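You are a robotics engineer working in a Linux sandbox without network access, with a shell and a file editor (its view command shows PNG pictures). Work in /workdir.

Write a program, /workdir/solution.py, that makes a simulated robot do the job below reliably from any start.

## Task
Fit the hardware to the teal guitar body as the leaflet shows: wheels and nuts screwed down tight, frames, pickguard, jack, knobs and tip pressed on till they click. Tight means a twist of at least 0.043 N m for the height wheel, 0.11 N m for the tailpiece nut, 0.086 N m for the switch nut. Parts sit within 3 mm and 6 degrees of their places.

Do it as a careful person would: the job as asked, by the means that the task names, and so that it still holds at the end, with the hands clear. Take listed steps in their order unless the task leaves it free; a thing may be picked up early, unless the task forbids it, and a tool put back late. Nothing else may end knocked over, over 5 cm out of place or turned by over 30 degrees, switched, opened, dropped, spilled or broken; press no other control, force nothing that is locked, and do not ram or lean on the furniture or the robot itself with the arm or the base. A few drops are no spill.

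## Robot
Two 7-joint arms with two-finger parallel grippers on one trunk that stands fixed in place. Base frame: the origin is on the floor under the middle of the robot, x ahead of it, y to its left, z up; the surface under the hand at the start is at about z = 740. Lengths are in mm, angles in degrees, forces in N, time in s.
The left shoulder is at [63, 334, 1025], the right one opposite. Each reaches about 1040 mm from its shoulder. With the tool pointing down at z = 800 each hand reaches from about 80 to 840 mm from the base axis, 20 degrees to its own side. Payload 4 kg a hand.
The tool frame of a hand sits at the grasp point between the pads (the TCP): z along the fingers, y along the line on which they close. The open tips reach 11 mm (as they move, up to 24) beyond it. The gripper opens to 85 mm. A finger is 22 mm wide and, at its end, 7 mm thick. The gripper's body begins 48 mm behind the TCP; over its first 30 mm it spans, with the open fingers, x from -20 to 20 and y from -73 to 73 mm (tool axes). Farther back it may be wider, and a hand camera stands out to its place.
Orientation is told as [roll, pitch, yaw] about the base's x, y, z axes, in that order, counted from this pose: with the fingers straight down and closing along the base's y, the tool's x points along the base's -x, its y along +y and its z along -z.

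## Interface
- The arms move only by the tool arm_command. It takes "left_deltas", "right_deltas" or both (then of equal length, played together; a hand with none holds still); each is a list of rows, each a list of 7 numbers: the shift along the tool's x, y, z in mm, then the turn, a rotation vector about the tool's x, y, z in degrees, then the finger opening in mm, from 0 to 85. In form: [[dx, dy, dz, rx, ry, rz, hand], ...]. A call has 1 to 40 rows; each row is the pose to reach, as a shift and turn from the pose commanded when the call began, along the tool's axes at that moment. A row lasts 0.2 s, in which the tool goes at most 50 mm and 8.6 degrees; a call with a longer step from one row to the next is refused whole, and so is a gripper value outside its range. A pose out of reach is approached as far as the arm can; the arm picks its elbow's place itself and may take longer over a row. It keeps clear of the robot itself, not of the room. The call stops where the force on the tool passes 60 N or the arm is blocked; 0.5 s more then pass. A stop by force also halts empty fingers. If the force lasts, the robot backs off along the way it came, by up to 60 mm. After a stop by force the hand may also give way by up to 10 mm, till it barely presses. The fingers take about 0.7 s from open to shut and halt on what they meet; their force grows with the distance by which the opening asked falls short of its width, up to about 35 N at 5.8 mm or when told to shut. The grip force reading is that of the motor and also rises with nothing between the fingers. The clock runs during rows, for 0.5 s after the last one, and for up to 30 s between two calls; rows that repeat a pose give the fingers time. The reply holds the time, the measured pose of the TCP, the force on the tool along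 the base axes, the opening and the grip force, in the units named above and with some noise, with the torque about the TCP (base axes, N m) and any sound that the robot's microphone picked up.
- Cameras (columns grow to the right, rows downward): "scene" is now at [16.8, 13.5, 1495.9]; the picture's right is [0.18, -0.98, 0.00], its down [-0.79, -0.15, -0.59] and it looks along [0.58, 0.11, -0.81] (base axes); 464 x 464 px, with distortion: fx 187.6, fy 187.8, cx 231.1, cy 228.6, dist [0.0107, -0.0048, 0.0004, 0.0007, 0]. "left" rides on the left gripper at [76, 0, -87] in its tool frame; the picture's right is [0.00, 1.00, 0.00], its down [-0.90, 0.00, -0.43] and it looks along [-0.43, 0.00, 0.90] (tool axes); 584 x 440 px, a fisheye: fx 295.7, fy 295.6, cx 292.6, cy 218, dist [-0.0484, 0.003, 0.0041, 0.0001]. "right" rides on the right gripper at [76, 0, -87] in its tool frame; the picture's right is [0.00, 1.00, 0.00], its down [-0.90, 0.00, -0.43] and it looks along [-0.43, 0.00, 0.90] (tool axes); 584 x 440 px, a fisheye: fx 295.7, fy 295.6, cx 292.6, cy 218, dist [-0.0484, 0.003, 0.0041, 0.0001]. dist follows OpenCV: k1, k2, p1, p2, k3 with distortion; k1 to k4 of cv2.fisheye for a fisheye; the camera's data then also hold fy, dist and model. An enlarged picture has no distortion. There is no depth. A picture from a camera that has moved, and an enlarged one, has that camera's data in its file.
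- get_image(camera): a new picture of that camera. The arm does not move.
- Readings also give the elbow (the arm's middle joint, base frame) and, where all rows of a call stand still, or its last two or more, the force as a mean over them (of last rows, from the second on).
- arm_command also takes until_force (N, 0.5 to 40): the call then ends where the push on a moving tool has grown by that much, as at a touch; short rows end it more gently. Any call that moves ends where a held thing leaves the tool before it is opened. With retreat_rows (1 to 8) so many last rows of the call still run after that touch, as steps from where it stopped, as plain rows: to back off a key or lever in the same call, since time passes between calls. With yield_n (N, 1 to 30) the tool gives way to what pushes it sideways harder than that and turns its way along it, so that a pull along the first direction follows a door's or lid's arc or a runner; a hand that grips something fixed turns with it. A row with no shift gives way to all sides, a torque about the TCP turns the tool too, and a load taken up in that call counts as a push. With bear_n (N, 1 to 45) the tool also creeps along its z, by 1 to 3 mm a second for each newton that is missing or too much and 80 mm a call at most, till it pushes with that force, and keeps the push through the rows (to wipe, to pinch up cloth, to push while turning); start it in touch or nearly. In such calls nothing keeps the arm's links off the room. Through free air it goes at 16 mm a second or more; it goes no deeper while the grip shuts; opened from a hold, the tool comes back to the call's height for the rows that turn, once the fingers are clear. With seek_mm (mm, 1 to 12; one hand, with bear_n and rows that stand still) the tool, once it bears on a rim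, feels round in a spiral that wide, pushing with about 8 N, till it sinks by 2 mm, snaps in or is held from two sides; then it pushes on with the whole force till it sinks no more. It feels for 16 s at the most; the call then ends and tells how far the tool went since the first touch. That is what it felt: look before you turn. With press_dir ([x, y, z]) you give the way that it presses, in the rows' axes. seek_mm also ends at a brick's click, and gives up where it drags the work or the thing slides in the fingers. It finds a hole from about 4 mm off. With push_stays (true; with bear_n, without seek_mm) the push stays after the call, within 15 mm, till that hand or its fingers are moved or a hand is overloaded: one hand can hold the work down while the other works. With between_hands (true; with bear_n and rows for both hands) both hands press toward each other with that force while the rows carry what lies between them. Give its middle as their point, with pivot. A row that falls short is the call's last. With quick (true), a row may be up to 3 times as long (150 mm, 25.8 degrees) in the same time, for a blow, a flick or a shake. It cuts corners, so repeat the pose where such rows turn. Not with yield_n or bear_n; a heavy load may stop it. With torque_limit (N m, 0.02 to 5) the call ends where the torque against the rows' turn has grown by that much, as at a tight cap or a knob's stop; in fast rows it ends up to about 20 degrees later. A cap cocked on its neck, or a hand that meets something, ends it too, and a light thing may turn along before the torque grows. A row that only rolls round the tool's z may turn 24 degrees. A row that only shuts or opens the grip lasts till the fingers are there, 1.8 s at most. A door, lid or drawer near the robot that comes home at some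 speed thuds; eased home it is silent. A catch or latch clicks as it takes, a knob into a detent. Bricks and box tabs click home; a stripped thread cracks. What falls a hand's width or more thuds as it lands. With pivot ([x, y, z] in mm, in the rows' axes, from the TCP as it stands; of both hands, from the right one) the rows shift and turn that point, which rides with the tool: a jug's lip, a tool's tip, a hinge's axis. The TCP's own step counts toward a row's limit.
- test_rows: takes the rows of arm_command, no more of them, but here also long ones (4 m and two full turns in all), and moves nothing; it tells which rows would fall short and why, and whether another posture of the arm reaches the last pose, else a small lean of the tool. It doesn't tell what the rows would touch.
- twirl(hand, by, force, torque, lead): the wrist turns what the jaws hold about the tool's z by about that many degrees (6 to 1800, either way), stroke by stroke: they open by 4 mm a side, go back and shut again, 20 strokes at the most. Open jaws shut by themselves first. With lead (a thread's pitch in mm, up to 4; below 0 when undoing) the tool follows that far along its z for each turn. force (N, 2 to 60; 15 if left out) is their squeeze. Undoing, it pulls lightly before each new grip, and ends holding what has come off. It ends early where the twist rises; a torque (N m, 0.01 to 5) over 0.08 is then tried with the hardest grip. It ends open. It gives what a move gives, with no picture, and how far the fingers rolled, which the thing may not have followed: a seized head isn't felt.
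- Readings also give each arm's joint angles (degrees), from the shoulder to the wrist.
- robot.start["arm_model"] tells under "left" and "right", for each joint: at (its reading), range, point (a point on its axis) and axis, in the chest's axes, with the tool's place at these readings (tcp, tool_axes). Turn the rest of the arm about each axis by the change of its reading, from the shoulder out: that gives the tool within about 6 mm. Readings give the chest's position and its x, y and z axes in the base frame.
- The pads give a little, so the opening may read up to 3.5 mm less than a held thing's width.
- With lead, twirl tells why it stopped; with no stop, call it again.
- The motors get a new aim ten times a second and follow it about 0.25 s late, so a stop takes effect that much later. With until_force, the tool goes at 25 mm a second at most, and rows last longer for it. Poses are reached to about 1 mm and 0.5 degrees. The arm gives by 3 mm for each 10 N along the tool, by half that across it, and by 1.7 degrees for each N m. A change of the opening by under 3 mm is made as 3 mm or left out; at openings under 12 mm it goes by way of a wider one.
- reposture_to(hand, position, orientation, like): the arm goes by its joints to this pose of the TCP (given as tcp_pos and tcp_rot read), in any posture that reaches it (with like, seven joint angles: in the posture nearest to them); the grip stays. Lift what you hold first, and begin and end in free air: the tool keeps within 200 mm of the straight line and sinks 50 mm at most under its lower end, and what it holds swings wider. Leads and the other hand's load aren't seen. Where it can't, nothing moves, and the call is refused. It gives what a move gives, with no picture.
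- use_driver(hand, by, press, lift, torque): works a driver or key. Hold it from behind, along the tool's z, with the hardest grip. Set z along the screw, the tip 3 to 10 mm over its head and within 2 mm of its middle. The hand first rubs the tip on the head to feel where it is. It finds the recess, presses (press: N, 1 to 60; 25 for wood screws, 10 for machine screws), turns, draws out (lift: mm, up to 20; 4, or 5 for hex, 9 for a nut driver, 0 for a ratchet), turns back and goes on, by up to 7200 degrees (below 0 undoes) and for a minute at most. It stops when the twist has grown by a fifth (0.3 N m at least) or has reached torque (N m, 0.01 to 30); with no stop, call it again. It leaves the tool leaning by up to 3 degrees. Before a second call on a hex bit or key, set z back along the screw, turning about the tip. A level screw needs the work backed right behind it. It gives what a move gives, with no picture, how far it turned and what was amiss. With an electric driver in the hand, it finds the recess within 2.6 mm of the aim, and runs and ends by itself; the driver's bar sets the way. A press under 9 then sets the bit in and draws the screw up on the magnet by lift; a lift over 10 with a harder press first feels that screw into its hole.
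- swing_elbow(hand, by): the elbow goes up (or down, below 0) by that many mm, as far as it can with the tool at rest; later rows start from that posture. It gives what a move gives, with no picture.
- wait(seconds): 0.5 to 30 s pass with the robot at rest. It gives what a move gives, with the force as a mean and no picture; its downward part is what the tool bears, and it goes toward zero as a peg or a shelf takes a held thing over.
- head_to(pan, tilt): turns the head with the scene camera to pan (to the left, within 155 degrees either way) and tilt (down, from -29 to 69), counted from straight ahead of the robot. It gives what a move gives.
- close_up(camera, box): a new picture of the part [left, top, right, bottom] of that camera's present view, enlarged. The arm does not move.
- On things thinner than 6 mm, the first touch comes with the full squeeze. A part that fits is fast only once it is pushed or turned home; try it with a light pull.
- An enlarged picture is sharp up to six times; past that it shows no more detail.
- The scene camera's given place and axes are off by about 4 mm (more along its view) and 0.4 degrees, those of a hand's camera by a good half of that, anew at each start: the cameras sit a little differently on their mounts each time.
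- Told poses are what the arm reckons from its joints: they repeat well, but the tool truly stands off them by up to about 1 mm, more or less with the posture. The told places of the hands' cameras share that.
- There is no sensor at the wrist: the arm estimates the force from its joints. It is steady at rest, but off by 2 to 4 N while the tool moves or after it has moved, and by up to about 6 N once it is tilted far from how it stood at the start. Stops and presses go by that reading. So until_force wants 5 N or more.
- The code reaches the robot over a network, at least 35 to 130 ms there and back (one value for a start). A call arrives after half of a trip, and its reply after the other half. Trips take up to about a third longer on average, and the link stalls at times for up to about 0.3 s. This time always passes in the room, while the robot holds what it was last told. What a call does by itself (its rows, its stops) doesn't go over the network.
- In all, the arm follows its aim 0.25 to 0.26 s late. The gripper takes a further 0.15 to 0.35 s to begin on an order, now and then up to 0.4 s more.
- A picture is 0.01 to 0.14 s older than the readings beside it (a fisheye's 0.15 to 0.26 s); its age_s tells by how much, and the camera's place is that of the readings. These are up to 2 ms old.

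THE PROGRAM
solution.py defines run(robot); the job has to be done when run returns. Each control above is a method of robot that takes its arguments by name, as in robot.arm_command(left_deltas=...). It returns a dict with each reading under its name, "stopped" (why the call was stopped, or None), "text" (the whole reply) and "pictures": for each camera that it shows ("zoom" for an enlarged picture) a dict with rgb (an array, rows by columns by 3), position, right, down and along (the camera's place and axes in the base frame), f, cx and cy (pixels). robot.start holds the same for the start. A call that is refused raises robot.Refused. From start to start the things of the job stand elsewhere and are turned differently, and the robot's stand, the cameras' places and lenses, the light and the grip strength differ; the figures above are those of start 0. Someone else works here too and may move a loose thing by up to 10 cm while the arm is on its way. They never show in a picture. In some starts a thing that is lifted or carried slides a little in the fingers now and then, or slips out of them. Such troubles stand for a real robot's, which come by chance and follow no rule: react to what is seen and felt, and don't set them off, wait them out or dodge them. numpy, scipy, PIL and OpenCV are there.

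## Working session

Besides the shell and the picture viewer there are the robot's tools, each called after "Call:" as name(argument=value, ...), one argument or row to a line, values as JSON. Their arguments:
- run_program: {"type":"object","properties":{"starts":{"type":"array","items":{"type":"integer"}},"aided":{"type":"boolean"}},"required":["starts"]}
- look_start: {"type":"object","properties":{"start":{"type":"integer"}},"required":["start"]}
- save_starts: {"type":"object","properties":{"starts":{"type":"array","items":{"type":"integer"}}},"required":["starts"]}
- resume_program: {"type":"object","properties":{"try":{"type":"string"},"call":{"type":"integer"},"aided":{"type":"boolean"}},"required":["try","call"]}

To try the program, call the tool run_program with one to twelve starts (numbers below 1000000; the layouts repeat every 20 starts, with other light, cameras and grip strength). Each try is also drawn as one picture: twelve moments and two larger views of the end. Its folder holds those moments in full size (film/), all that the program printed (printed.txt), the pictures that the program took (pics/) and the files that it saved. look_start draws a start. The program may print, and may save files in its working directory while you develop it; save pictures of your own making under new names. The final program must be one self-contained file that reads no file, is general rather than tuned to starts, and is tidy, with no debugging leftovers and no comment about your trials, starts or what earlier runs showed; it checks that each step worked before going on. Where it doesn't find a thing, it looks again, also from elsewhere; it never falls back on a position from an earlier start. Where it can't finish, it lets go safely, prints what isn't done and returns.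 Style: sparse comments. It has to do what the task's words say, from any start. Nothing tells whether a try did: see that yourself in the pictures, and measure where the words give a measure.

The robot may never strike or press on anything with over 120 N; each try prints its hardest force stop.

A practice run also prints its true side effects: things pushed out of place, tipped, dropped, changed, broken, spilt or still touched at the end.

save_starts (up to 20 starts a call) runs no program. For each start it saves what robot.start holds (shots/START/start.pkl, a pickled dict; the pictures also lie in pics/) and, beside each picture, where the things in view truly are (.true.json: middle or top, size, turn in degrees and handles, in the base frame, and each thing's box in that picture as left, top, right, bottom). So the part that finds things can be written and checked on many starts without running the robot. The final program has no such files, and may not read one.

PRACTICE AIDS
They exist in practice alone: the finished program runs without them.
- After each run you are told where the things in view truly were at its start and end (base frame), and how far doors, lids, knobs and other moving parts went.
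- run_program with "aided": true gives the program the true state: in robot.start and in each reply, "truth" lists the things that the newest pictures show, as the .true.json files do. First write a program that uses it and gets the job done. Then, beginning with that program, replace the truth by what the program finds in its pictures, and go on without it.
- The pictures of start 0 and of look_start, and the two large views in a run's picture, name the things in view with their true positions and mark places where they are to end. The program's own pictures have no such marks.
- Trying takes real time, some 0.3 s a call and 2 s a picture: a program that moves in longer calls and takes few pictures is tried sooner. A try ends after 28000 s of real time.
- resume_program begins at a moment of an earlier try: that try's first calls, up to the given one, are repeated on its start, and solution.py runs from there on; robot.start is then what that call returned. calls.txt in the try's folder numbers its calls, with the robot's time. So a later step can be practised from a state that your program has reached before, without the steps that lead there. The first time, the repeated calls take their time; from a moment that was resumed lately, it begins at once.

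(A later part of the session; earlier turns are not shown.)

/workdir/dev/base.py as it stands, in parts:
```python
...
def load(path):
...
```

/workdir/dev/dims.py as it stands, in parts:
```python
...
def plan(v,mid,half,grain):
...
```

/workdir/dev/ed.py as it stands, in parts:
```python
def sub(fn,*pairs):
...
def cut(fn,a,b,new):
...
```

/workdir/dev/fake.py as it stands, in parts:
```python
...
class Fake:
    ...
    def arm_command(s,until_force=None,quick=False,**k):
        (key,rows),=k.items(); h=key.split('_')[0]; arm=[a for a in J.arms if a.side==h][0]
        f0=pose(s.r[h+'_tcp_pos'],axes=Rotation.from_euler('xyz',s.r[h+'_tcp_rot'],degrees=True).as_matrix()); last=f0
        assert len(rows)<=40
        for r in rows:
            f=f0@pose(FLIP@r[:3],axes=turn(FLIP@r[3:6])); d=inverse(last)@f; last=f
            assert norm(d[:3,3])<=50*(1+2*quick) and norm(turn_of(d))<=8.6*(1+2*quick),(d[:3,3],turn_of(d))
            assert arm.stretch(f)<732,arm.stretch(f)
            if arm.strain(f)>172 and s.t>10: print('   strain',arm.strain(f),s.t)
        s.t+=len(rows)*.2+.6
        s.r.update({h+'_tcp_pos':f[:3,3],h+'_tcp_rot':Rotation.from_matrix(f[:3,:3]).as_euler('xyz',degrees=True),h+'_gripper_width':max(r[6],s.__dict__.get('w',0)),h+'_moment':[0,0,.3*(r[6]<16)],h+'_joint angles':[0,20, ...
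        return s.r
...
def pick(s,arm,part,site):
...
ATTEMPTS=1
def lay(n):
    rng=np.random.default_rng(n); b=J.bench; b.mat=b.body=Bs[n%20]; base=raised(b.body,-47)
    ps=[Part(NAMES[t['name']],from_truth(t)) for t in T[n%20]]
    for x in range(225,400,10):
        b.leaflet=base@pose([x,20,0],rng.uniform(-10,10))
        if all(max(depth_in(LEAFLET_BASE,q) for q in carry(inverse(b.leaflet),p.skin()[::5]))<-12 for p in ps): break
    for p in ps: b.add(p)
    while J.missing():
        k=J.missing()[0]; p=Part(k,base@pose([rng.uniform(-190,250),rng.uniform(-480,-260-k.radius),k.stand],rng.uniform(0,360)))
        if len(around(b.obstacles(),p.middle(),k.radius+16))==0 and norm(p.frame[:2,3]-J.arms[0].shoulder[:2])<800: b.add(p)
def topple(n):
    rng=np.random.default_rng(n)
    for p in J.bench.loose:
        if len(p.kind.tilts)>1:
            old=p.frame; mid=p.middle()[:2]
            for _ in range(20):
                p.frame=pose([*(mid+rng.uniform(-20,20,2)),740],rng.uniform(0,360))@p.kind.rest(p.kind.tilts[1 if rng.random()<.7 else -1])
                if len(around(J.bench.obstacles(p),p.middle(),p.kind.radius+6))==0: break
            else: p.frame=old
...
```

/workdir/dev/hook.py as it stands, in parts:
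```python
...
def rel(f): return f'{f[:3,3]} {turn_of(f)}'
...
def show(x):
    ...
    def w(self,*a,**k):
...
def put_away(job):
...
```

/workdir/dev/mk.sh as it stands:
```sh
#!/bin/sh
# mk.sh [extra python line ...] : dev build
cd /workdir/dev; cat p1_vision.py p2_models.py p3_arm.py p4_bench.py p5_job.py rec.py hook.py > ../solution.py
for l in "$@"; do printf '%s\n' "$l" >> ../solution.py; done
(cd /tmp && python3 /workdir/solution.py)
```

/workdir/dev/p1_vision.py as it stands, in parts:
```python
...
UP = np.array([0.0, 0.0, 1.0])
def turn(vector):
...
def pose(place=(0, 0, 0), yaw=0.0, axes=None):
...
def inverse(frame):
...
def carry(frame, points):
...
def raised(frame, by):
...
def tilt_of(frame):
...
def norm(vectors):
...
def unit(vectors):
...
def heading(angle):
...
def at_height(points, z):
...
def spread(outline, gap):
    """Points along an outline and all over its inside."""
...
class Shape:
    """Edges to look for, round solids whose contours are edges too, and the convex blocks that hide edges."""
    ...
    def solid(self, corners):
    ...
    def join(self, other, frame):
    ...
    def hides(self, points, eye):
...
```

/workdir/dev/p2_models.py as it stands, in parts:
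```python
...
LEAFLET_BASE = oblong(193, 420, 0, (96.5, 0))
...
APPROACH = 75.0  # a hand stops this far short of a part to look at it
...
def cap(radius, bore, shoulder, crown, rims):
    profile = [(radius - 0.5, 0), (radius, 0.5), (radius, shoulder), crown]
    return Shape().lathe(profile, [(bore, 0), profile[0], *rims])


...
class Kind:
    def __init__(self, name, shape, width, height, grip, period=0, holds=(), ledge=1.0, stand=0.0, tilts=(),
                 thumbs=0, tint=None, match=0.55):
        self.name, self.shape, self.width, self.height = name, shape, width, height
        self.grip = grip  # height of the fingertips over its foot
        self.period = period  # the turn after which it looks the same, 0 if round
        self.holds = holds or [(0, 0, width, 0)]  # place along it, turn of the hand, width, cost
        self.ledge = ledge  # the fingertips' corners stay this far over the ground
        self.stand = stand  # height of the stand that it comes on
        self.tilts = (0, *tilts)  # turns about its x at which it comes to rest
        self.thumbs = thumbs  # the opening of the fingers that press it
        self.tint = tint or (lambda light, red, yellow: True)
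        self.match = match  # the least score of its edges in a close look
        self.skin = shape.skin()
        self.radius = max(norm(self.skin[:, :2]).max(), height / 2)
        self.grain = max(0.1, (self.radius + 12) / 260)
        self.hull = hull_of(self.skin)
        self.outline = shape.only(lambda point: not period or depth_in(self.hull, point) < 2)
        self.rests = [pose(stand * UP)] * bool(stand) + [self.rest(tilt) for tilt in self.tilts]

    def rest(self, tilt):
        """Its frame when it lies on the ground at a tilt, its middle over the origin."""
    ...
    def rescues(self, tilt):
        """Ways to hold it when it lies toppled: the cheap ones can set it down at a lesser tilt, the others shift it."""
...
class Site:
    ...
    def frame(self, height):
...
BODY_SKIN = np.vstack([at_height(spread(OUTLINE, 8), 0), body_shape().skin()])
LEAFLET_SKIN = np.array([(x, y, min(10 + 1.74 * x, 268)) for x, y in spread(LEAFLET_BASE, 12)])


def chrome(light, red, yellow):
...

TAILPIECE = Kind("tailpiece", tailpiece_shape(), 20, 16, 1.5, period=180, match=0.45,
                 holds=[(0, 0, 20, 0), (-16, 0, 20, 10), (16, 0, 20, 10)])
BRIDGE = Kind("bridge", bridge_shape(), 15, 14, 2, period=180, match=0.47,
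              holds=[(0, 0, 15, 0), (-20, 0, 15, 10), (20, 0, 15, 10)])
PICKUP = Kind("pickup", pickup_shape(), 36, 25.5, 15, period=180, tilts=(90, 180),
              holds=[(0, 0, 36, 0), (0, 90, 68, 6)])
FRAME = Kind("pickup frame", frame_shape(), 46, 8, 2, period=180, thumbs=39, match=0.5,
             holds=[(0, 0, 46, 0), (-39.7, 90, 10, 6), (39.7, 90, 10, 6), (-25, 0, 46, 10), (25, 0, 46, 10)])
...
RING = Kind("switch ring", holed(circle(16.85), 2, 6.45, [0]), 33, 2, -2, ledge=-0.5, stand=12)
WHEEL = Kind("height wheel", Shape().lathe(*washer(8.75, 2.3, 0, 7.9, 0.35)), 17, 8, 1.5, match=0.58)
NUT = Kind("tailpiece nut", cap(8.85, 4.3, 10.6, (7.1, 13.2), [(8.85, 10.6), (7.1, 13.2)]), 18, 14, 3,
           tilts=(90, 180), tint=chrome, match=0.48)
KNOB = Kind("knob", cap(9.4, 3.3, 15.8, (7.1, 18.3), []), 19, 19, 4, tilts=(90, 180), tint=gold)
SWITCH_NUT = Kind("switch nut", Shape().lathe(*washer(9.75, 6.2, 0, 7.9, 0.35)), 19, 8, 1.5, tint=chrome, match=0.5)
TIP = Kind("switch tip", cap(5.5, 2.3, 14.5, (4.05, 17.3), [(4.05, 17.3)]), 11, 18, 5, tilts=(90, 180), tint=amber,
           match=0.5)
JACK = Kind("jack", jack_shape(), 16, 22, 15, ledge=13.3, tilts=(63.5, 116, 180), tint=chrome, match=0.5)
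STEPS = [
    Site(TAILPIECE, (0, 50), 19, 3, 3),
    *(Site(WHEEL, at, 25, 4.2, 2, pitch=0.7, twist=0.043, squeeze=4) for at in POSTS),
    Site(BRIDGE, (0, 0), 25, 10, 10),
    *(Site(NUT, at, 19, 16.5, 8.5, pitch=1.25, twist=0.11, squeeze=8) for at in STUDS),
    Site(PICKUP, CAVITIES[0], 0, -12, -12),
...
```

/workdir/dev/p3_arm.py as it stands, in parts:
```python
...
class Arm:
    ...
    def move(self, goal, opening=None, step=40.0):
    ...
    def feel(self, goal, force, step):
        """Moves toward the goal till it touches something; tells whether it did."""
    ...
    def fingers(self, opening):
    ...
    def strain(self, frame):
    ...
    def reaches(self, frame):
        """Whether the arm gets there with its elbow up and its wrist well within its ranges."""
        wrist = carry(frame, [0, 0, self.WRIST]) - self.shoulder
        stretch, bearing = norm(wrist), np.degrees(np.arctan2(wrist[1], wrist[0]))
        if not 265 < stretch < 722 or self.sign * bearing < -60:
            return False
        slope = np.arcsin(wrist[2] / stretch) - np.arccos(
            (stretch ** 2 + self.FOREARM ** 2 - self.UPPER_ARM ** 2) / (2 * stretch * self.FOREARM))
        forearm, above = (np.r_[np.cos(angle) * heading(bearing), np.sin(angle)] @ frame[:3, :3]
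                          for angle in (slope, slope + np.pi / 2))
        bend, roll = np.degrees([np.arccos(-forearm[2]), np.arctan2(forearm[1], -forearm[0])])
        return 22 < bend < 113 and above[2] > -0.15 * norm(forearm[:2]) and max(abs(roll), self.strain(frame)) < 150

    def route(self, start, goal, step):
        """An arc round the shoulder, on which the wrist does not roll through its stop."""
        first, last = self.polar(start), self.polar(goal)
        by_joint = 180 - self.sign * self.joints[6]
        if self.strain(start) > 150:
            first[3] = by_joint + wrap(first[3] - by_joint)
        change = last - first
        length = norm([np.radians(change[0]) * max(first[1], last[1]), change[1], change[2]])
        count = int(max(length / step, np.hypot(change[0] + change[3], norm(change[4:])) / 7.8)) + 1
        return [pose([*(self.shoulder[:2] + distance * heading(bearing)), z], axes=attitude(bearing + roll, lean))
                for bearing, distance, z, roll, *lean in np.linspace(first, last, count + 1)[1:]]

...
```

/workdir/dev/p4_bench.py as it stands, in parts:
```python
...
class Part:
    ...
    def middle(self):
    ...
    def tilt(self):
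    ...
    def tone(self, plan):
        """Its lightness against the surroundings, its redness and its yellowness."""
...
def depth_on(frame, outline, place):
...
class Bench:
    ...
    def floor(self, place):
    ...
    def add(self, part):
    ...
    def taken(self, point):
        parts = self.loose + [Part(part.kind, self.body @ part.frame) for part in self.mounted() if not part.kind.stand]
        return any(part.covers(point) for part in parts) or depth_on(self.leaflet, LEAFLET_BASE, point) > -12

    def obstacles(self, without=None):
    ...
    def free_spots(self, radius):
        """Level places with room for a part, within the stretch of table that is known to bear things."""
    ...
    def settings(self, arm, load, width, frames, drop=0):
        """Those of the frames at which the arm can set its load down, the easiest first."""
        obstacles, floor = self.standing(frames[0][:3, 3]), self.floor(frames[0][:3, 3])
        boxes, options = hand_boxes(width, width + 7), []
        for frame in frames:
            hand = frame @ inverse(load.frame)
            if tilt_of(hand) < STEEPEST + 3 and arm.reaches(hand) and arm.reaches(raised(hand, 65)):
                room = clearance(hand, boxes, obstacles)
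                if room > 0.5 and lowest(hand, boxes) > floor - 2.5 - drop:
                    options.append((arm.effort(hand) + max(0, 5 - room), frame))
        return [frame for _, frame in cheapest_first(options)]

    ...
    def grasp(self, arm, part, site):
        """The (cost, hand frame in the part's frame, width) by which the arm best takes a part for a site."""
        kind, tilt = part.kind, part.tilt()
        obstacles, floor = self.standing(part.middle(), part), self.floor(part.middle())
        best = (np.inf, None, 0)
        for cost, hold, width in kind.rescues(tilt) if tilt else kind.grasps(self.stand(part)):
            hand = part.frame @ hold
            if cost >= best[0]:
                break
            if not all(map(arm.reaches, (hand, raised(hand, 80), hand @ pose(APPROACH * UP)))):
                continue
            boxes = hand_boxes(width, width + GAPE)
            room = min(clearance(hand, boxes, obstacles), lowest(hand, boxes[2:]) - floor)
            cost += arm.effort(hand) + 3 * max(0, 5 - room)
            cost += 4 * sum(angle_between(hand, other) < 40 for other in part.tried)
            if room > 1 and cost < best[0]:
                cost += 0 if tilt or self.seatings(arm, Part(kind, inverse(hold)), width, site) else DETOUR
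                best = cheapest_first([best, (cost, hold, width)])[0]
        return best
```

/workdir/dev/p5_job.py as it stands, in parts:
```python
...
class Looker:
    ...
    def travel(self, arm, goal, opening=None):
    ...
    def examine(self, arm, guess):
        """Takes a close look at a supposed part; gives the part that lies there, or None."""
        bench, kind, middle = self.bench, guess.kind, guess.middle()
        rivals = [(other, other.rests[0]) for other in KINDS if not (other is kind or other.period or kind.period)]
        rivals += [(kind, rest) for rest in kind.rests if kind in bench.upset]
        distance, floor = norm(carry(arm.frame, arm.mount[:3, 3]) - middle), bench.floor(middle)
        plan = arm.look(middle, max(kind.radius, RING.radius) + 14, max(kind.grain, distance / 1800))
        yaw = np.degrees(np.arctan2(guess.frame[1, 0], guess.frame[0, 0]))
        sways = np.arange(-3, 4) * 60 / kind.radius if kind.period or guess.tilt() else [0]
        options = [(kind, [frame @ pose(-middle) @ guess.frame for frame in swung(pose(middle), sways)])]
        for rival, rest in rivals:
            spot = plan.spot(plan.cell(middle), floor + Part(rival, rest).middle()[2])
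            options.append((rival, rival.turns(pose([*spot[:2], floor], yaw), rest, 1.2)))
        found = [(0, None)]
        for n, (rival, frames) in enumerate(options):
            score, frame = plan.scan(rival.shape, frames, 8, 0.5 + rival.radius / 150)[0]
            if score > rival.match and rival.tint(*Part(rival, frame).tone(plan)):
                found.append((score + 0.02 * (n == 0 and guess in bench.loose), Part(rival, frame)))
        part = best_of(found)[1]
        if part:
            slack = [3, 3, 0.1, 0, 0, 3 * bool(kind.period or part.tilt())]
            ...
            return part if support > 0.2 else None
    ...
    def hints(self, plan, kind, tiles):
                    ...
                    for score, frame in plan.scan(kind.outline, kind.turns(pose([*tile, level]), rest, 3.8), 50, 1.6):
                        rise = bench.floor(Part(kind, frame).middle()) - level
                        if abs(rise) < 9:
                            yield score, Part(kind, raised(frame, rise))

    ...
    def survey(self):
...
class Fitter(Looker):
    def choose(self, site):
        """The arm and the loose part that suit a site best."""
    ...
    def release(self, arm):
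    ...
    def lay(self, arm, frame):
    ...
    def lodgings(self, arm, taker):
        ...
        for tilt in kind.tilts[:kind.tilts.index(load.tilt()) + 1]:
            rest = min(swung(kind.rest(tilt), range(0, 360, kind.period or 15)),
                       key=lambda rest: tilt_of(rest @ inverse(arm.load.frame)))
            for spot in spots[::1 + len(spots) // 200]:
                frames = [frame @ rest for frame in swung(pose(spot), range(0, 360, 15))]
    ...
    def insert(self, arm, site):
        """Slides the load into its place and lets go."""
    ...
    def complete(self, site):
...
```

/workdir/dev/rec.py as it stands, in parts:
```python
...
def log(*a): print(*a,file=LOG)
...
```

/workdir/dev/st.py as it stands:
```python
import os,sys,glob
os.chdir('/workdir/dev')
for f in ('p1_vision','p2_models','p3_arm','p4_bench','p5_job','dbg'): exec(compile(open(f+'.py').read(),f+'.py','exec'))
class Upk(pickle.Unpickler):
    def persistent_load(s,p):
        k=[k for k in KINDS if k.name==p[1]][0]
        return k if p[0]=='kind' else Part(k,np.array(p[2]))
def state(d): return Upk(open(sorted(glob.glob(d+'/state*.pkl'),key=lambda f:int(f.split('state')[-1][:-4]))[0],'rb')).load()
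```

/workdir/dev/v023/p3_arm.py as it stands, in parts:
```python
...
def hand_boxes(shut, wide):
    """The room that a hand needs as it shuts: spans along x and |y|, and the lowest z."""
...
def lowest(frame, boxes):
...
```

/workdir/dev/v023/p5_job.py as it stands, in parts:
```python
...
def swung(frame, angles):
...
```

```bash
cd /workdir/dev; cat > /tmp/e.py <<'E'
import sys; sys.path.insert(0,'/workdir/dev')
from ed import *
sub('p2_models.py',
"[(bore, 0), profile[0], *rims]","[(bore, 0), *rims]",
"""(7.1, 13.2), [(8.85, 10.6), (7.1, 13.2)]), 18, 14, 3,
           tilts=(90, 180), tint=chrome, match=0.48)""","""(7.1, 13.2), [(7.1, 13.2)] * 2), 18, 14, 3, tilts=(90, 180),
           tint=chrome, match=0.5)""",
"(7.1, 18.3), []), 19, 19, 4, tilts=(90, 180), tint=gold)","(7.1, 18.3), [(8.9, 0)]), 19, 19, 4, tilts=(90, 180), tint=gold)",
"""[(4.05, 17.3)]), 11, 18, 5, tilts=(90, 180), tint=amber,
           match=0.5)""","""[(5, 0), (4.05, 17.3)]), 11, 18, 5, tilts=(90, 180),
           tint=amber)""",
"tint=chrome, match=0.5)\nTIP","tint=chrome, match=0.54)\nTIP",
"period=180, match=0.45,","period=180, match=0.53,",
"period=180, match=0.47,","period=180,",
"thumbs=39, match=0.5,","thumbs=39,",
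"match=0.55):","match=0.57):",
"17, 8, 1.5, match=0.58)","17, 8, 1.5)",
"for x, y in spread(LEAFLET_BASE, 12)])\n","for x, y in spread(LEAFLET_BASE, 12)])\nLEAFLET_BULK = Shape().solid(np.vstack([LEAFLET_SKIN, at_height(LEAFLET_BASE, 0)]) * 1.07 - [7, 0, 0])\n")
sub('p4_bench.py',""" or depth_on(self.leaflet, LEAFLET_BASE, point) > -12
""","""

    def screens(self, point, eye):
        point, eye = carry(inverse(self.leaflet), [point, eye])
        return LEAFLET_BULK.hides(point[None], eye)[0]
""")
sub('p5_job.py',"""                        rise = bench.floor(Part(kind, frame).middle()) - level
                        if abs(rise) < 9:
""","""                        middle = Part(kind, frame).middle()
                        rise = bench.floor(middle) - level
                        if abs(rise) < 9 and not bench.screens(middle, plan.eye):
""",
"""            if score > rival.match and rival.tint(*Part(rival, frame).tone(plan)):
                found.append((score + 0.02 * (n == 0 and guess in bench.loose), Part(rival, frame)))
""","""            part = Part(rival, frame)
            if score > rival.match - 0.05 * bool(part.tilt()) and rival.tint(*part.tone(plan)):
                found.append((score + 0.02 * (n == 0 and guess in bench.loose), part))
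""")
cut('fake.py',"def lay(n):","def topple",'''def lay(n):
    b=J.bench; d=sorted(d for d in glob.glob('../runs/02[6-9]*')+glob.glob('../runs/03*') if int(d.split('start')[1])%20==n%20)[-1]
    b.__dict__.update(state(d)[0])
''')
sub('fake.py',"for f in ('p1_vision','p2_models','p3_arm','p4_bench','p5_job','dbg'): exec(compile(open(f+'.py').read(),f+'.py','exec'))","exec(open('/workdir/dev/st.py').read())")
E
python3 /tmp/e.py; ./mk.sh; (timeout 550 python3 fake.py 0 1 2 4 5 6 7 8 9 109 108 107 > /tmp/f1.txt 2>&1 &  timeout 550 python3 fake.py 100 101 102 104 105 106 > /tmp/f2.txt 2>&1; wait); grep -v strain /tmp/f1.txt | sed '/^9 /q'| cut -c1-150; cat /tmp/f1.txt /tmp/f2.txt | grep -E '^(10|Set|Ass)'
```

```text
Traceback (most recent call last):
  File "p5_job.py", line 451, in complete
    raise trouble
  File "p5_job.py", line 447, in complete
    return self.fasten(self.resume(site) if self.bench.placed else self.deliver(site), site)
                                                                   ~~~~~~~~~~~~^^^^^^
  File "p5_job.py", line 406, in deliver
    raise Setback(f"the {site.kind.name} cannot be held the way that its place needs")
Setback: the knob cannot be held the way that its place needs
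Traceback (most recent call last):
  File "p5_job.py", line 447, in complete
    return self.fasten(self.resume(site) if self.bench.placed else self.deliver(site), site)
                                                                   ~~~~~~~~~~~~^^^^^^
  File "p5_job.py", line 405, in deliver
    self.set_down(arm, site)
    ~~~~~~~~~~~~~^^^^^^^^^^^
  File "p5_job.py", line 292, in set_down
    raise Setback(f"there is no room to set the {site.kind.name} down")
Setback: there is no room to set the tailpiece nut down
Traceback (most recent call last):
  File "p5_job.py", line 451, in complete
    raise trouble
  File "p5_job.py", line 447, in complete
    return self.fasten(self.resume(site) if self.bench.placed else self.deliver(site), site)
                                                                   ~~~~~~~~~~~~^^^^^^
  File "p5_job.py", line 406, in deliver
    raise Setback(f"the {site.kind.name} cannot be held the way that its place needs")
Setback: the pickup cannot be held the way that its place needs
   pickguard right dist 777 cost 22 tilt 21 w 55 along 3
   jack right dist 582 cost 16 tilt 0 w 16 along 0
     lay tilt 0 moved 293 z 740
0 20 sim 901 cpu 31
   pickup frame right dist 819 cost 24 tilt 24 w 46 along -9
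   jack right dist 532 cost 16 tilt 0 w 16 along 0
     lay tilt 0 moved 199 z 740
1 20 sim 897 cpu 21
   tailpiece nut left dist 780 cost 12 tilt 12 w 18 along -5
2 20 sim 885 cpu 17
   pickup frame right dist 768 cost 12 tilt 12 w 46 along -4
   jack right dist 424 cost 16 tilt 15 w 16 along -3
4 20 sim 900 cpu 16
5 20 sim 892 cpu 12
   jack right dist 457 cost 12 tilt 12 w 16 along 4
6 20 sim 908 cpu 19
   pickup frame right dist 791 cost 37 tilt 15 w 10 along -40
     lay tilt 0 moved 252 z 740
   jack right dist 593 cost 15 tilt 15 w 16 along -5
7 20 sim 918 cpu 20
   jack right dist 334 cost 11 tilt 9 w 16 along 2
   control plate left dist 718 cost 10 tilt 3 w 32 along 0
8 20 sim 904 cpu 17
   pickup right dist 295 cost 13 tilt 6 w 68 along 0
   jack right dist 469 cost 15 tilt 15 w 16 along -4
9 20 sim 892 cpu 16
Setback: the knob cannot be held the way that its place needs
Setback: there is no room to set the tailpiece nut down
Setback: the pickup cannot be held the way that its place needs
109 13 sim 900 cpu 93
108 5 sim 347 cpu 53
107 6 sim 595 cpu 24
Setback: the tailpiece nut cannot be held the way that its place needs
Setback: the knob cannot be held the way that its place needs
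Setback: the knob cannot be held the way that its place needs
Setback: the jack cannot be held the way that its place needs
Setback: the tailpiece nut cannot be held the way that its place needs
100 4 sim 294 cpu 82
101 20 sim 1258 cpu 34
102 13 sim 893 cpu 67
104 13 sim 861 cpu 65
105 11 sim 798 cpu 152
106 4 sim 304 cpu 78
```

```bash
cd /workdir/dev; cat /tmp/f1.txt /tmp/f2.txt | grep -B7 -E '^(109|108|107|100|102|105) ' | cut -c1-100; cat > /tmp/r.py <<'E'
import sys; sys.argv=sys.argv[:1]
exec(open('/workdir/dev/fake.py').read())
R=Fake(0); J=Fitter(R); lay(0); arm=J.arms[1]; J.bench.loose=[]; J.bench.stands=[]
for dist in (380,450,520,600):
  spot=pose([*(arm.shoulder[:2]+dist*heading(30)),740]); print(dist)
  for pitch,spin in ((36,90),(54,-90),(-36,-90),(-54,90)):
    print('%4d'%pitch,''.join('#' if all(map(arm.reaches,(h,raised(h,80),h@pose(75*UP)))) else '+' if arm.reaches(h) and arm.reaches(raised(h,65)) else '.' for y in range(0,360,5) for h in [spot@pose(yaw=y+30)@pose([0,0,9],axes=turn([pitch,0,0])@turn([0,0,spin]))@pose(24*UP)]))
E
python3 /tmp/r.py
```

```text
     lay tilt 0 moved 150 z 740
     lay tilt 180 moved 26 z 758
     lay tilt 180 moved 27 z 758
     lay tilt 180 moved 25 z 758
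     lay tilt 180 moved 25 z 758
     lay tilt 180 moved 25 z 758
     lay tilt 180 moved 25 z 758
109 13 sim 900 cpu 93
     lay tilt 0 moved 59 z 740
   tailpiece nut left dist 390 cost 71 tilt 39 w 13 along 15
108 5 sim 347 cpu 53
--
     lay tilt 0 moved 42 z 740
     lay tilt 180 moved 10 z 765
     lay tilt 180 moved 23 z 765
     lay tilt 180 moved 9 z 765
     lay tilt 180 moved 9 z 765
     lay tilt 180 moved 9 z 765
     lay tilt 180 moved 9 z 765
107 6 sim 595 cpu 24
--
   strain 175.93581421940462 10.999999999999998
     lay tilt 180 moved 23 z 753
     lay tilt 180 moved 28 z 753
     lay tilt 180 moved 28 z 753
     lay tilt 180 moved 28 z 753
     lay tilt 180 moved 28 z 753
     lay tilt 180 moved 28 z 753
100 4 sim 294 cpu 82
--
     lay tilt 0 moved 105 z 740
     lay tilt 180 moved 26 z 758
     lay tilt 180 moved 25 z 758
     lay tilt 180 moved 25 z 758
     lay tilt 180 moved 25 z 758
     lay tilt 180 moved 25 z 758
     lay tilt 180 moved 25 z 758
102 13 sim 893 cpu 67
--
     lay tilt 0 moved 457 z 787
     lay tilt 180 moved 79 z 762
     lay tilt 180 moved 18 z 762
     lay tilt 180 moved 18 z 762
     lay tilt 180 moved 18 z 762
     lay tilt 180 moved 18 z 762
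     lay tilt 180 moved 18 z 762
105 11 sim 798 cpu 152
380
  36 #############################################...................########
  54 ........................................................................
 -36 #########...................############################################
 -54 ........................................................................
450
  36 ##############################################.................#########
  54 ........................................................................
 -36 ##########.................#############################################
 -54 ........................................................................
520
  36 ##########+++++.......+++++####################...............##########
  54 #####++.......................++########.............................###
 -36 ###########...............####################+++++.......+++++#########
 -54 ####.............................########++.......................++####
600
  36 #####++.......................++################.............###########
  54 ##+...............................+#########.....................#######
 -36 ############.............################++.......................++####
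 -54 ########.....................#########+...............................+#
```

```bash
cd /workdir/dev; cat > /tmp/e.py <<'E'
import sys; sys.path.insert(0,'/workdir/dev')
from ed import *
sub('p5_job.py',"""            rest = min(swung(kind.rest(tilt), range(0, 360, kind.period or 15)),
                       key=lambda rest: tilt_of(rest @ inverse(arm.load.frame)))
""","""            rest, twins = kind.rest(tilt), swung(arm.load.frame, range(0, 360, kind.period or 15))
            arm.load.frame = min(twins, key=lambda held: tilt_of(rest @ inverse(held)))
""")
sub('p3_arm.py',"and max(abs(roll), self.strain(frame)) < 150","and abs(roll) < 160",
"or self.sign * bearing < -60:","or self.sign * bearing < -60 or self.strain(frame) > 150:")
sub('fake.py',"""            if arm.strain(f)>172 and s.t>10: print('   strain',arm.strain(f),s.t)
""","""            w=carry(f,[0,0,310])-arm.shoulder; st=norm(w); sl=np.arcsin(w[2]/st)-np.arccos(np.clip((st**2+314**2-421**2)/(628*st),-1,1))
            fa,ab=(np.r_[np.cos(a)*unit(w[:2]),np.sin(a)]@f[:3,:3] for a in (sl,sl+np.pi/2)); q6,q7=np.degrees([np.arccos(-fa[2]),np.arctan2(fa[1],-fa[0])])
            if s.t>12 and (abs(q7)>168 or not 15<q6<116 or ab[2]<-.3*norm(fa[:2]) or st<245): bad=f'   BAD q6 {q6:.0f} q7 {q7:.0f} ab {ab[2]:.2f} st {st:.0f} tilt {tilt_of(f):.0f}'
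        if bad: print(bad,[x.name for x in traceback.extract_stack()][-7:-3])
""","        assert len(rows)<=40\n","        assert len(rows)<=40; bad=0\n")
E
python3 /tmp/e.py; ./mk.sh; (timeout 550 python3 fake.py 109 108 107 129 128 127 > /tmp/f1.txt 2>&1 &  timeout 550 python3 fake.py 100 101 102 104 105 106 > /tmp/f2.txt 2>&1; wait); cat /tmp/f1.txt /tmp/f2.txt | grep -E '^(1|Set|Ass|   BAD)'
```

```text
AssertionError: 732.7210013957491
AssertionError: 738.695921265066
   BAD q6 14 q7 -110 ab 0.21 st 366 tilt 15 ['set_down', 'lay_', 'lay', 'travel']
   BAD q6 12 q7 143 ab 0.19 st 366 tilt 16 ['set_down', 'lay_', 'lay', 'travel']
   BAD q6 118 q7 -6 ab 0.88 st 724 tilt 39 ['set_down', 'lay_', 'lay', 'move']
   BAD q6 118 q7 -6 ab 0.88 st 724 tilt 39 ['deliver', 'pick', 'pick', 'travel']
109 20 sim 1260 cpu 35
108 6 sim 528 cpu 12
   BAD q6 116 q7 -14 ab 0.89 st 712 tilt 42 ['deliver', 'pick', 'pick', 'travel']
   BAD q6 10 q7 -140 ab 0.16 st 353 tilt 16 ['set_down', 'lay_', 'lay', 'travel']
107 20 sim 1276 cpu 41
129 20 sim 1208 cpu 26
   BAD q6 12 q7 -120 ab 0.21 st 383 tilt 16 ['set_down', 'lay_', 'lay', 'travel']
128 13 sim 850 cpu 18
   BAD q6 46 q7 -168 ab 0.37 st 434 tilt 38 ['set_down', 'lay_', 'lay', 'travel']
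   BAD q6 13 q7 -114 ab 0.23 st 348 tilt 12 ['set_down', 'lay_', 'lay', 'travel']
127 20 sim 1285 cpu 35
   BAD q6 13 q7 105 ab 0.22 st 344 tilt 12 ['set_down', 'lay_', 'lay', 'travel']
100 20 sim 1198 cpu 33
   BAD q6 11 q7 -130 ab 0.17 st 361 tilt 16 ['set_down', 'lay_', 'lay', 'travel']
101 20 sim 1260 cpu 39
   BAD q6 51 q7 168 ab 0.07 st 314 tilt 51 ['deliver', 'pick', 'pick', 'travel']
102 20 sim 1269 cpu 39
   BAD q6 39 q7 169 ab 0.27 st 408 tilt 36 ['set_down', 'lay_', 'lay', 'travel']
104 20 sim 1227 cpu 29
105 20 sim 1250 cpu 34
   BAD q6 11 q7 82 ab 0.18 st 327 tilt 18 ['deliver', 'pick', 'pick', 'travel']
   BAD q6 13 q7 -87 ab 0.22 st 356 tilt 14 ['set_down', 'lay_', 'lay', 'travel']
   BAD q6 15 q7 117 ab 0.25 st 404 tilt 16 ['set_down', 'lay_', 'lay', 'travel']
106 20 sim 1229 cpu 22
```

```bash
cd /workdir/dev; cat > /tmp/e.py <<'E'
import sys; sys.path.insert(0,'/workdir/dev')
from ed import *
sub('p4_bench.py',"arm.reaches(hand) and arm.reaches(raised(hand, 65)):","arm.works_at(hand):",
"if not all(map(arm.reaches, (hand, raised(hand, 80), hand @ pose(APPROACH * UP)))):","if not arm.works_at(hand):")
sub('p3_arm.py',"    def route(","""    def works_at(self, frame):
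        return all(map(self.reaches, (frame, raised(frame, APPROACH), frame @ pose(APPROACH * UP))))

    def route(""")
E
python3 /tmp/e.py; cat > x5.py <<'E'
def topple(job,site):
    b,kind=job.bench,site.kind
    if kind is PICKUP:
        g=Kind.grasps; Kind.grasps=lambda s,stand:[x for x in s.rescues(90) if x[0]<10]
    arm,part=job.choose(site)
    try: job.pick(arm,part,site)
    finally:
        if kind is PICKUP: Kind.grasps=g
    rest=kind.rest(90) if kind is PICKUP else pose(axes=turn([0,58,0])@arm.load.frame[:3,:3])
    if kind is not PICKUP:
        h=rest@inverse(arm.load.frame); rest=raised(rest,2-min(lowest(h,hand_boxes(0,30)),carry(rest,kind.skin)[:,2].min()))
    for spot in sorted((s for s in b.free_spots(kind.radius+12) if s[2]<741),key=lambda s:abs(norm(s[:2]-arm.shoulder[:2])-540)):
        fs=b.settings(arm,arm.load,arm.span,[f@rest for f in swung(pose(spot),range(0,360,10))])
        if fs: break
    log('TOPPLE',kind.name,rel(fs[0])); h=fs[0]@inverse(arm.load.frame)
    job.travel(arm,raised(h,30)); arm.feel(h,8,3); arm.lost=job.release(arm); arm.fingers(min(85,arm.span+25)); arm.move(raised(arm.aim@pose([0,0,30]),40)); b.upset.add(kind)
def MAIN(job):
    job.survey()
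    for i in (13,19,11,6,14,4):
        site=STEPS[i]
        try: topple(job,site)
        except Exception: log('TOPPLE FAILED',traceback.format_exc(limit=-2)); job.bench.upset.add(site.kind)
        try:
            if i==4: job.insert=job.fasten=lambda *a:0
            job.complete(site)
        except Exception as e: log('SKIPPED',show(site),traceback.format_exc(limit=-3)); print('SKIPPED',show(site),e); put_away(job)
    put_away(job)
E
./mk.sh "$(cat x5.py)"
```

```text
(no output)
```

Call:
run_program(
  starts=[4,8,110,111,112,117],
  aided=true,
)

```text
start 4: the program ran to its end; ended at 1179 s after 900 calls; force stops 0; side effects: none; picture: runs/027_start4/film.png
truly, at the start (base frame, mm): cream pickup middle [534.0, -241.0, 753.0], turned -105.0 degrees; black pickup middle [352.0, -306.0, 753.0], turned -90.0 degrees; guitar bridge middle [756.0, 437.0, 747.0], turned -98.0 degrees; tailpiece middle [514.0, 571.0, 748.0], turned 143.0 degrees; control plate middle [616.0, 451.0, 753.0], turned -92.0 degrees; switch ring middle [667.0, -321.0, 753.0], turned -68.0 degrees; pickup frame middle [399.0, -214.0, 744.0], turned 123.0 degrees; pickup frame middle [821.0, -224.0, 744.0], turned -73.0 degrees; height wheel middle [717.0, 386.0, 744.0], turned -73.0 degrees; tailpiece nut middle [347.0, 629.0, 747.0], turned 163.0 degrees; height wheel middle [541.0, 425.0, 744.0], turned -157.0 degrees; tailpiece nut middle [519.0, 487.0, 747.0], turned 101.0 degrees; gold dome knob middle [396.0, 487.0, 749.0], turned 138.0 degrees; gold dome knob middle [422.0, 578.0, 749.0], turned -155.0 degrees; gold dome knob middle [459.0, 404.0, 749.0], turned 133.0 degrees; gold dome knob middle [367.0, 440.0, 749.0], turned 96.0 degrees
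truly, at the end (base frame, mm): cream pickup middle [498.0, 82.0, 788.0], turned -90.0 degrees; black pickup middle [352.0, -306.0, 753.0], turned -90.0 degrees; guitar bridge middle [756.0, 437.0, 747.0], turned -98.0 degrees; tailpiece middle [514.0, 571.0, 748.0], turned 143.0 degrees; control plate middle [616.0, 451.0, 753.0], turned -92.0 degrees; switch ring middle [667.0, -321.0, 753.0], turned -68.0 degrees; pickup frame middle [399.0, -214.0, 744.0], turned 123.0 degrees; pickup frame middle [821.0, -224.0, 744.0], turned -73.0 degrees; height wheel middle [717.0, 386.0, 744.0], turned -73.0 degrees; tailpiece nut middle [356.0, 623.0, 747.0], turned 163.0 degrees; height wheel middle [541.0, 425.0, 744.0], turned -157.0 degrees; tailpiece nut middle [557.0, 469.0, 749.0], turned 169.0 degrees; gold dome knob middle [551.0, 393.0, 749.0], turned 20.0 degrees; gold dome knob middle [395.0, 142.0, 799.0], turned 151.0 degrees; gold dome knob middle [552.0, 533.0, 749.0], turned 49.0 degrees; gold dome knob middle [395.0, 186.0, 799.0], turned 53.0 degrees
SKIPPED switch tip@(88.0, -147.0) the switch tip was not found
SKIPPED jack@(75.0, 128.0) the jack was not where it had been seen

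start 8: the program ran to its end; ended at 743 s after 420 calls; force stops 0; side effects: none; picture: runs/027_start8/film.png
truly, at the start (base frame, mm): cream pickup middle [465.0, -269.0, 753.0], turned -175.0 degrees; black pickup middle [399.0, -387.0, 753.0], turned -114.0 degrees; guitar bridge middle [686.0, 513.0, 747.0], turned -126.0 degrees; tailpiece middle [506.0, 328.0, 748.0], turned 0.0 degrees; control plate middle [778.0, 293.0, 753.0], turned -94.0 degrees; switch ring middle [742.0, -410.0, 753.0], turned -65.0 degrees; pickup frame middle [553.0, -289.0, 744.0], turned -92.0 degrees; pickup frame middle [516.0, -387.0, 744.0], turned -87.0 degrees; height wheel middle [580.0, 360.0, 744.0], turned -113.0 degrees; tailpiece nut middle [498.0, 500.0, 747.0], turned -36.0 degrees; height wheel middle [409.0, 576.0, 744.0], turned -171.0 degrees; tailpiece nut middle [429.0, 400.0, 747.0], turned -179.0 degrees; gold dome knob middle [480.0, 428.0, 749.0], turned -90.0 degrees; gold dome knob middle [445.0, 315.0, 749.0], turned 175.0 degrees; gold dome knob middle [597.0, 405.0, 749.0], turned -109.0 degrees; gold dome knob middle [374.0, 283.0, 749.0], turned -149.0 degrees
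truly, at the end (base frame, mm): cream pickup middle [691.0, 318.0, 758.0], turned -70.0 degrees; black pickup middle [399.0, -387.0, 753.0], turned -114.0 degrees; guitar bridge middle [686.0, 513.0, 747.0], turned -126.0 degrees; tailpiece middle [506.0, 328.0, 748.0], turned 0.0 degrees; control plate middle [778.0, 293.0, 753.0], turned -94.0 degrees; switch ring middle [742.0, -410.0, 753.0], turned -65.0 degrees; pickup frame middle [553.0, -289.0, 744.0], turned -92.0 degrees; pickup frame middle [516.0, -387.0, 744.0], turned -87.0 degrees; height wheel middle [580.0, 360.0, 744.0], turned -113.0 degrees; tailpiece nut middle [499.0, 498.0, 747.0], turned -37.0 degrees; height wheel middle [409.0, 576.0, 744.0], turned -171.0 degrees; tailpiece nut middle [590.0, 404.0, 749.0], turned 160.0 degrees; gold dome knob middle [445.0, 42.0, 799.0], turned -135.0 degrees; gold dome knob middle [445.0, 86.0, 799.0], turned -179.0 degrees; gold dome knob middle [577.0, 473.0, 749.0], turned -143.0 degrees; gold dome knob middle [374.0, 283.0, 749.0], turned -149.0 degrees
SKIPPED jack@(75.0, 128.0) the jack was not where it had been seen
SKIPPED pickup@(0.0, -50.0) the pickup was not where it had been seen

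start 110: the program ran to its end; ended at 656 s after 383 calls; force stops 0; side effects: none; picture: runs/027_start110/film.png
truly, at the start (base frame, mm): cream pickup middle [378.0, -263.0, 753.0], turned 29.0 degrees; black pickup middle [478.0, -282.0, 753.0], turned -120.0 degrees; guitar bridge middle [417.0, 509.0, 747.0], turned 1.0 degrees; tailpiece middle [521.0, 359.0, 748.0], turned -148.0 degrees; control plate middle [675.0, 369.0, 753.0], turned -89.0 degrees; switch ring middle [590.0, -443.0, 753.0], turned -90.0 degrees; pickup frame middle [505.0, -388.0, 744.0], turned 73.0 degrees; pickup frame middle [577.0, -283.0, 744.0], turned -21.0 degrees; height wheel middle [597.0, 316.0, 744.0], turned -52.0 degrees; tailpiece nut middle [726.0, 336.0, 747.0], turned 48.0 degrees; height wheel middle [467.0, 472.0, 744.0], turned -108.0 degrees; tailpiece nut middle [538.0, 491.0, 747.0], turned -71.0 degrees; gold dome knob middle [442.0, 361.0, 749.0], turned -105.0 degrees; gold dome knob middle [620.0, 510.0, 749.0], turned 62.0 degrees; gold dome knob middle [439.0, 318.0, 749.0], turned 8.0 degrees; gold dome knob middle [619.0, 370.0, 749.0], turned 116.0 degrees
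truly, at the end (base frame, mm): cream pickup middle [504.0, 151.0, 800.0], turned -60.0 degrees; black pickup middle [548.0, -18.0, 788.0], turned -90.0 degrees; guitar bridge middle [417.0, 509.0, 747.0], turned 1.0 degrees; tailpiece middle [521.0, 359.0, 748.0], turned -148.0 degrees; control plate middle [675.0, 369.0, 753.0], turned -89.0 degrees; switch ring middle [590.0, -443.0, 753.0], turned -90.0 degrees; pickup frame middle [505.0, -388.0, 744.0], turned 73.0 degrees; pickup frame middle [577.0, -283.0, 744.0], turned -21.0 degrees; height wheel middle [597.0, 316.0, 744.0], turned -52.0 degrees; tailpiece nut middle [583.0, 498.0, 749.0], turned 20.0 degrees; height wheel middle [467.0, 472.0, 744.0], turned -108.0 degrees; tailpiece nut middle [539.0, 487.0, 747.0], turned -71.0 degrees; gold dome knob middle [585.0, 437.0, 749.0], turned -4.0 degrees; gold dome knob middle [445.0, 42.0, 799.0], turned 1.0 degrees; gold dome knob middle [445.0, 86.0, 799.0], turned -22.0 degrees; gold dome knob middle [595.0, 381.0, 749.0], turned 30.0 degrees
SKIPPED jack@(75.0, 128.0) the jack was not where it had been seen

start 111: the program ran to its end; ended at 707 s after 421 calls; force stops 0; side effects: none; picture: runs/027_start111/film.png
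truly, at the start (base frame, mm): cream pickup middle [519.0, -201.0, 753.0], turned 170.0 degrees; black pickup middle [429.0, -209.0, 753.0], turned 35.0 degrees; guitar bridge middle [505.0, 492.0, 747.0], turned -159.0 degrees; tailpiece middle [513.0, 610.0, 748.0], turned -44.0 degrees; control plate middle [733.0, 474.0, 753.0], turned -89.0 degrees; switch ring middle [710.0, -326.0, 753.0], turned -100.0 degrees; pickup frame middle [830.0, -245.0, 744.0], turned 102.0 degrees; pickup frame middle [615.0, -309.0, 744.0], turned -113.0 degrees; height wheel middle [595.0, 494.0, 744.0], turned -168.0 degrees; tailpiece nut middle [811.0, 322.0, 747.0], turned -148.0 degrees; height wheel middle [645.0, 420.0, 744.0], turned -154.0 degrees; tailpiece nut middle [617.0, 364.0, 747.0], turned 160.0 degrees; gold dome knob middle [785.0, 438.0, 749.0], turned 42.0 degrees; gold dome knob middle [557.0, 439.0, 749.0], turned -106.0 degrees; gold dome knob middle [405.0, 582.0, 749.0], turned 10.0 degrees; gold dome knob middle [635.0, 619.0, 749.0], turned -30.0 degrees
truly, at the end (base frame, mm): cream pickup middle [519.0, -201.0, 753.0], turned 170.0 degrees; black pickup middle [429.0, -209.0, 753.0], turned 35.0 degrees; guitar bridge middle [505.0, 492.0, 747.0], turned -159.0 degrees; tailpiece middle [513.0, 610.0, 748.0], turned -44.0 degrees; control plate middle [733.0, 474.0, 753.0], turned -89.0 degrees; switch ring middle [710.0, -326.0, 753.0], turned -100.0 degrees; pickup frame middle [830.0, -245.0, 744.0], turned 102.0 degrees; pickup frame middle [615.0, -309.0, 744.0], turned -113.0 degrees; height wheel middle [595.0, 494.0, 744.0], turned -168.0 degrees; tailpiece nut middle [811.0, 322.0, 747.0], turned -148.0 degrees; height wheel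 middle [645.0, 420.0, 744.0], turned -154.0 degrees; tailpiece nut middle [555.0, 536.0, 747.0], turned -150.0 degrees; gold dome knob middle [785.0, 438.0, 749.0], turned 42.0 degrees; gold dome knob middle [495.0, 186.0, 799.0], turned -163.0 degrees; gold dome knob middle [495.0, 142.0, 799.0], turned -50.0 degrees; gold dome knob middle [606.0, 431.0, 749.0], turned 3.0 degrees
SKIPPED jack@(75.0, 128.0) the jack was not where it had been seen
SKIPPED pickup@(0.0, -50.0) no hand can get at the pickup

start 112: the program ran to its end; ended at 694 s after 392 calls; force stops 0; side effects: none; picture: runs/027_start112/film.png
truly, at the start (base frame, mm): cream pickup middle [330.0, -315.0, 753.0], turned -153.0 degrees; black pickup middle [526.0, -194.0, 753.0], turned 118.0 degrees; guitar bridge middle [549.0, 411.0, 747.0], turned 13.0 degrees; tailpiece middle [439.0, 479.0, 748.0], turned 79.0 degrees; control plate middle [618.0, 499.0, 753.0], turned -89.0 degrees; switch ring middle [613.0, -342.0, 753.0], turned -121.0 degrees; pickup frame middle [784.0, -227.0, 744.0], turned 31.0 degrees; pickup frame middle [457.0, -292.0, 744.0], turned 0.0 degrees; height wheel middle [399.0, 381.0, 744.0], turned -70.0 degrees; tailpiece nut middle [344.0, 408.0, 747.0], turned 123.0 degrees; height wheel middle [348.0, 608.0, 744.0], turned -79.0 degrees; tailpiece nut middle [310.0, 657.0, 747.0], turned 164.0 degrees; gold dome knob middle [528.0, 534.0, 749.0], turned 77.0 degrees; gold dome knob middle [411.0, 556.0, 749.0], turned -33.0 degrees; gold dome knob middle [680.0, 555.0, 749.0], turned -88.0 degrees; gold dome knob middle [445.0, 407.0, 749.0], turned -131.0 degrees
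truly, at the end (base frame, mm): cream pickup middle [498.0, 82.0, 788.0], turned -90.0 degrees; black pickup middle [526.0, -194.0, 753.0], turned 118.0 degrees; guitar bridge middle [549.0, 411.0, 747.0], turned 13.0 degrees; tailpiece middle [439.0, 479.0, 748.0], turned 79.0 degrees; control plate middle [618.0, 499.0, 753.0], turned -89.0 degrees; switch ring middle [613.0, -342.0, 753.0], turned -121.0 degrees; pickup frame middle [784.0, -227.0, 744.0], turned 31.0 degrees; pickup frame middle [457.0, -292.0, 744.0], turned 0.0 degrees; height wheel middle [399.0, 381.0, 744.0], turned -70.0 degrees; tailpiece nut middle [396.0, 432.0, 747.0], turned 123.0 degrees; height wheel middle [348.0, 608.0, 744.0], turned -79.0 degrees; tailpiece nut middle [334.0, -165.0, 749.0], turned -68.0 degrees; gold dome knob middle [395.0, 142.0, 799.0], turned 33.0 degrees; gold dome knob middle [539.0, 560.0, 749.0], turned -127.0 degrees; gold dome knob middle [562.0, 492.0, 749.0], turned -9.0 degrees; gold dome knob middle [395.0, 186.0, 799.0], turned -162.0 degrees
SKIPPED jack@(75.0, 128.0) the jack was not where it had been seen

start 117: the program ran to its end; ended at 578 s after 359 calls; force stops 0; side effects: none; picture: runs/027_start117/film.png
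truly, at the start (base frame, mm): cream pickup middle [746.0, -368.0, 753.0], turned -92.0 degrees; black pickup middle [405.0, -289.0, 753.0], turned 155.0 degrees; guitar bridge middle [508.0, 407.0, 747.0], turned -40.0 degrees; tailpiece middle [714.0, 370.0, 748.0], turned -27.0 degrees; control plate middle [630.0, 359.0, 753.0], turned -86.0 degrees; switch ring middle [694.0, -437.0, 753.0], turned -120.0 degrees; pickup frame middle [527.0, -284.0, 744.0], turned -81.0 degrees; pickup frame middle [508.0, -364.0, 744.0], turned -91.0 degrees; height wheel middle [331.0, 281.0, 744.0], turned 90.0 degrees; tailpiece nut middle [403.0, 418.0, 747.0], turned -17.0 degrees; height wheel middle [464.0, 339.0, 744.0], turned -102.0 degrees; tailpiece nut middle [361.0, 464.0, 747.0], turned 133.0 degrees; gold dome knob middle [445.0, 473.0, 749.0], turned -49.0 degrees; gold dome knob middle [299.0, 239.0, 749.0], turned -85.0 degrees; gold dome knob middle [563.0, 283.0, 749.0], turned -65.0 degrees; gold dome knob middle [441.0, 297.0, 749.0], turned -58.0 degrees
truly, at the end (base frame, mm): cream pickup middle [746.0, -368.0, 753.0], turned -92.0 degrees; black pickup middle [405.0, -289.0, 753.0], turned 155.0 degrees; guitar bridge middle [508.0, 407.0, 747.0], turned -40.0 degrees; tailpiece middle [714.0, 370.0, 748.0], turned -27.0 degrees; control plate middle [630.0, 359.0, 753.0], turned -86.0 degrees; switch ring middle [694.0, -437.0, 753.0], turned -120.0 degrees; pickup frame middle [527.0, -284.0, 744.0], turned -81.0 degrees; pickup frame middle [508.0, -364.0, 744.0], turned -91.0 degrees; height wheel middle [331.0, 281.0, 744.0], turned 90.0 degrees; tailpiece nut middle [576.0, 299.0, 749.0], turned -160.0 degrees; height wheel middle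 [464.0, 339.0, 744.0], turned -102.0 degrees; tailpiece nut middle [396.0, 459.0, 747.0], turned 118.0 degrees; gold dome knob middle [576.0, 387.0, 749.0], turned 106.0 degrees; gold dome knob middle [299.0, 239.0, 749.0], turned -85.0 degrees; gold dome knob middle [395.0, 85.0, 799.0], turned -91.0 degrees; gold dome knob middle [395.0, 41.0, 799.0], turned -88.0 degrees
SKIPPED jack@(75.0, 128.0) the jack was not where it had been seen
SKIPPED pickup@(0.0, -50.0) no hand can get at the pickup
```

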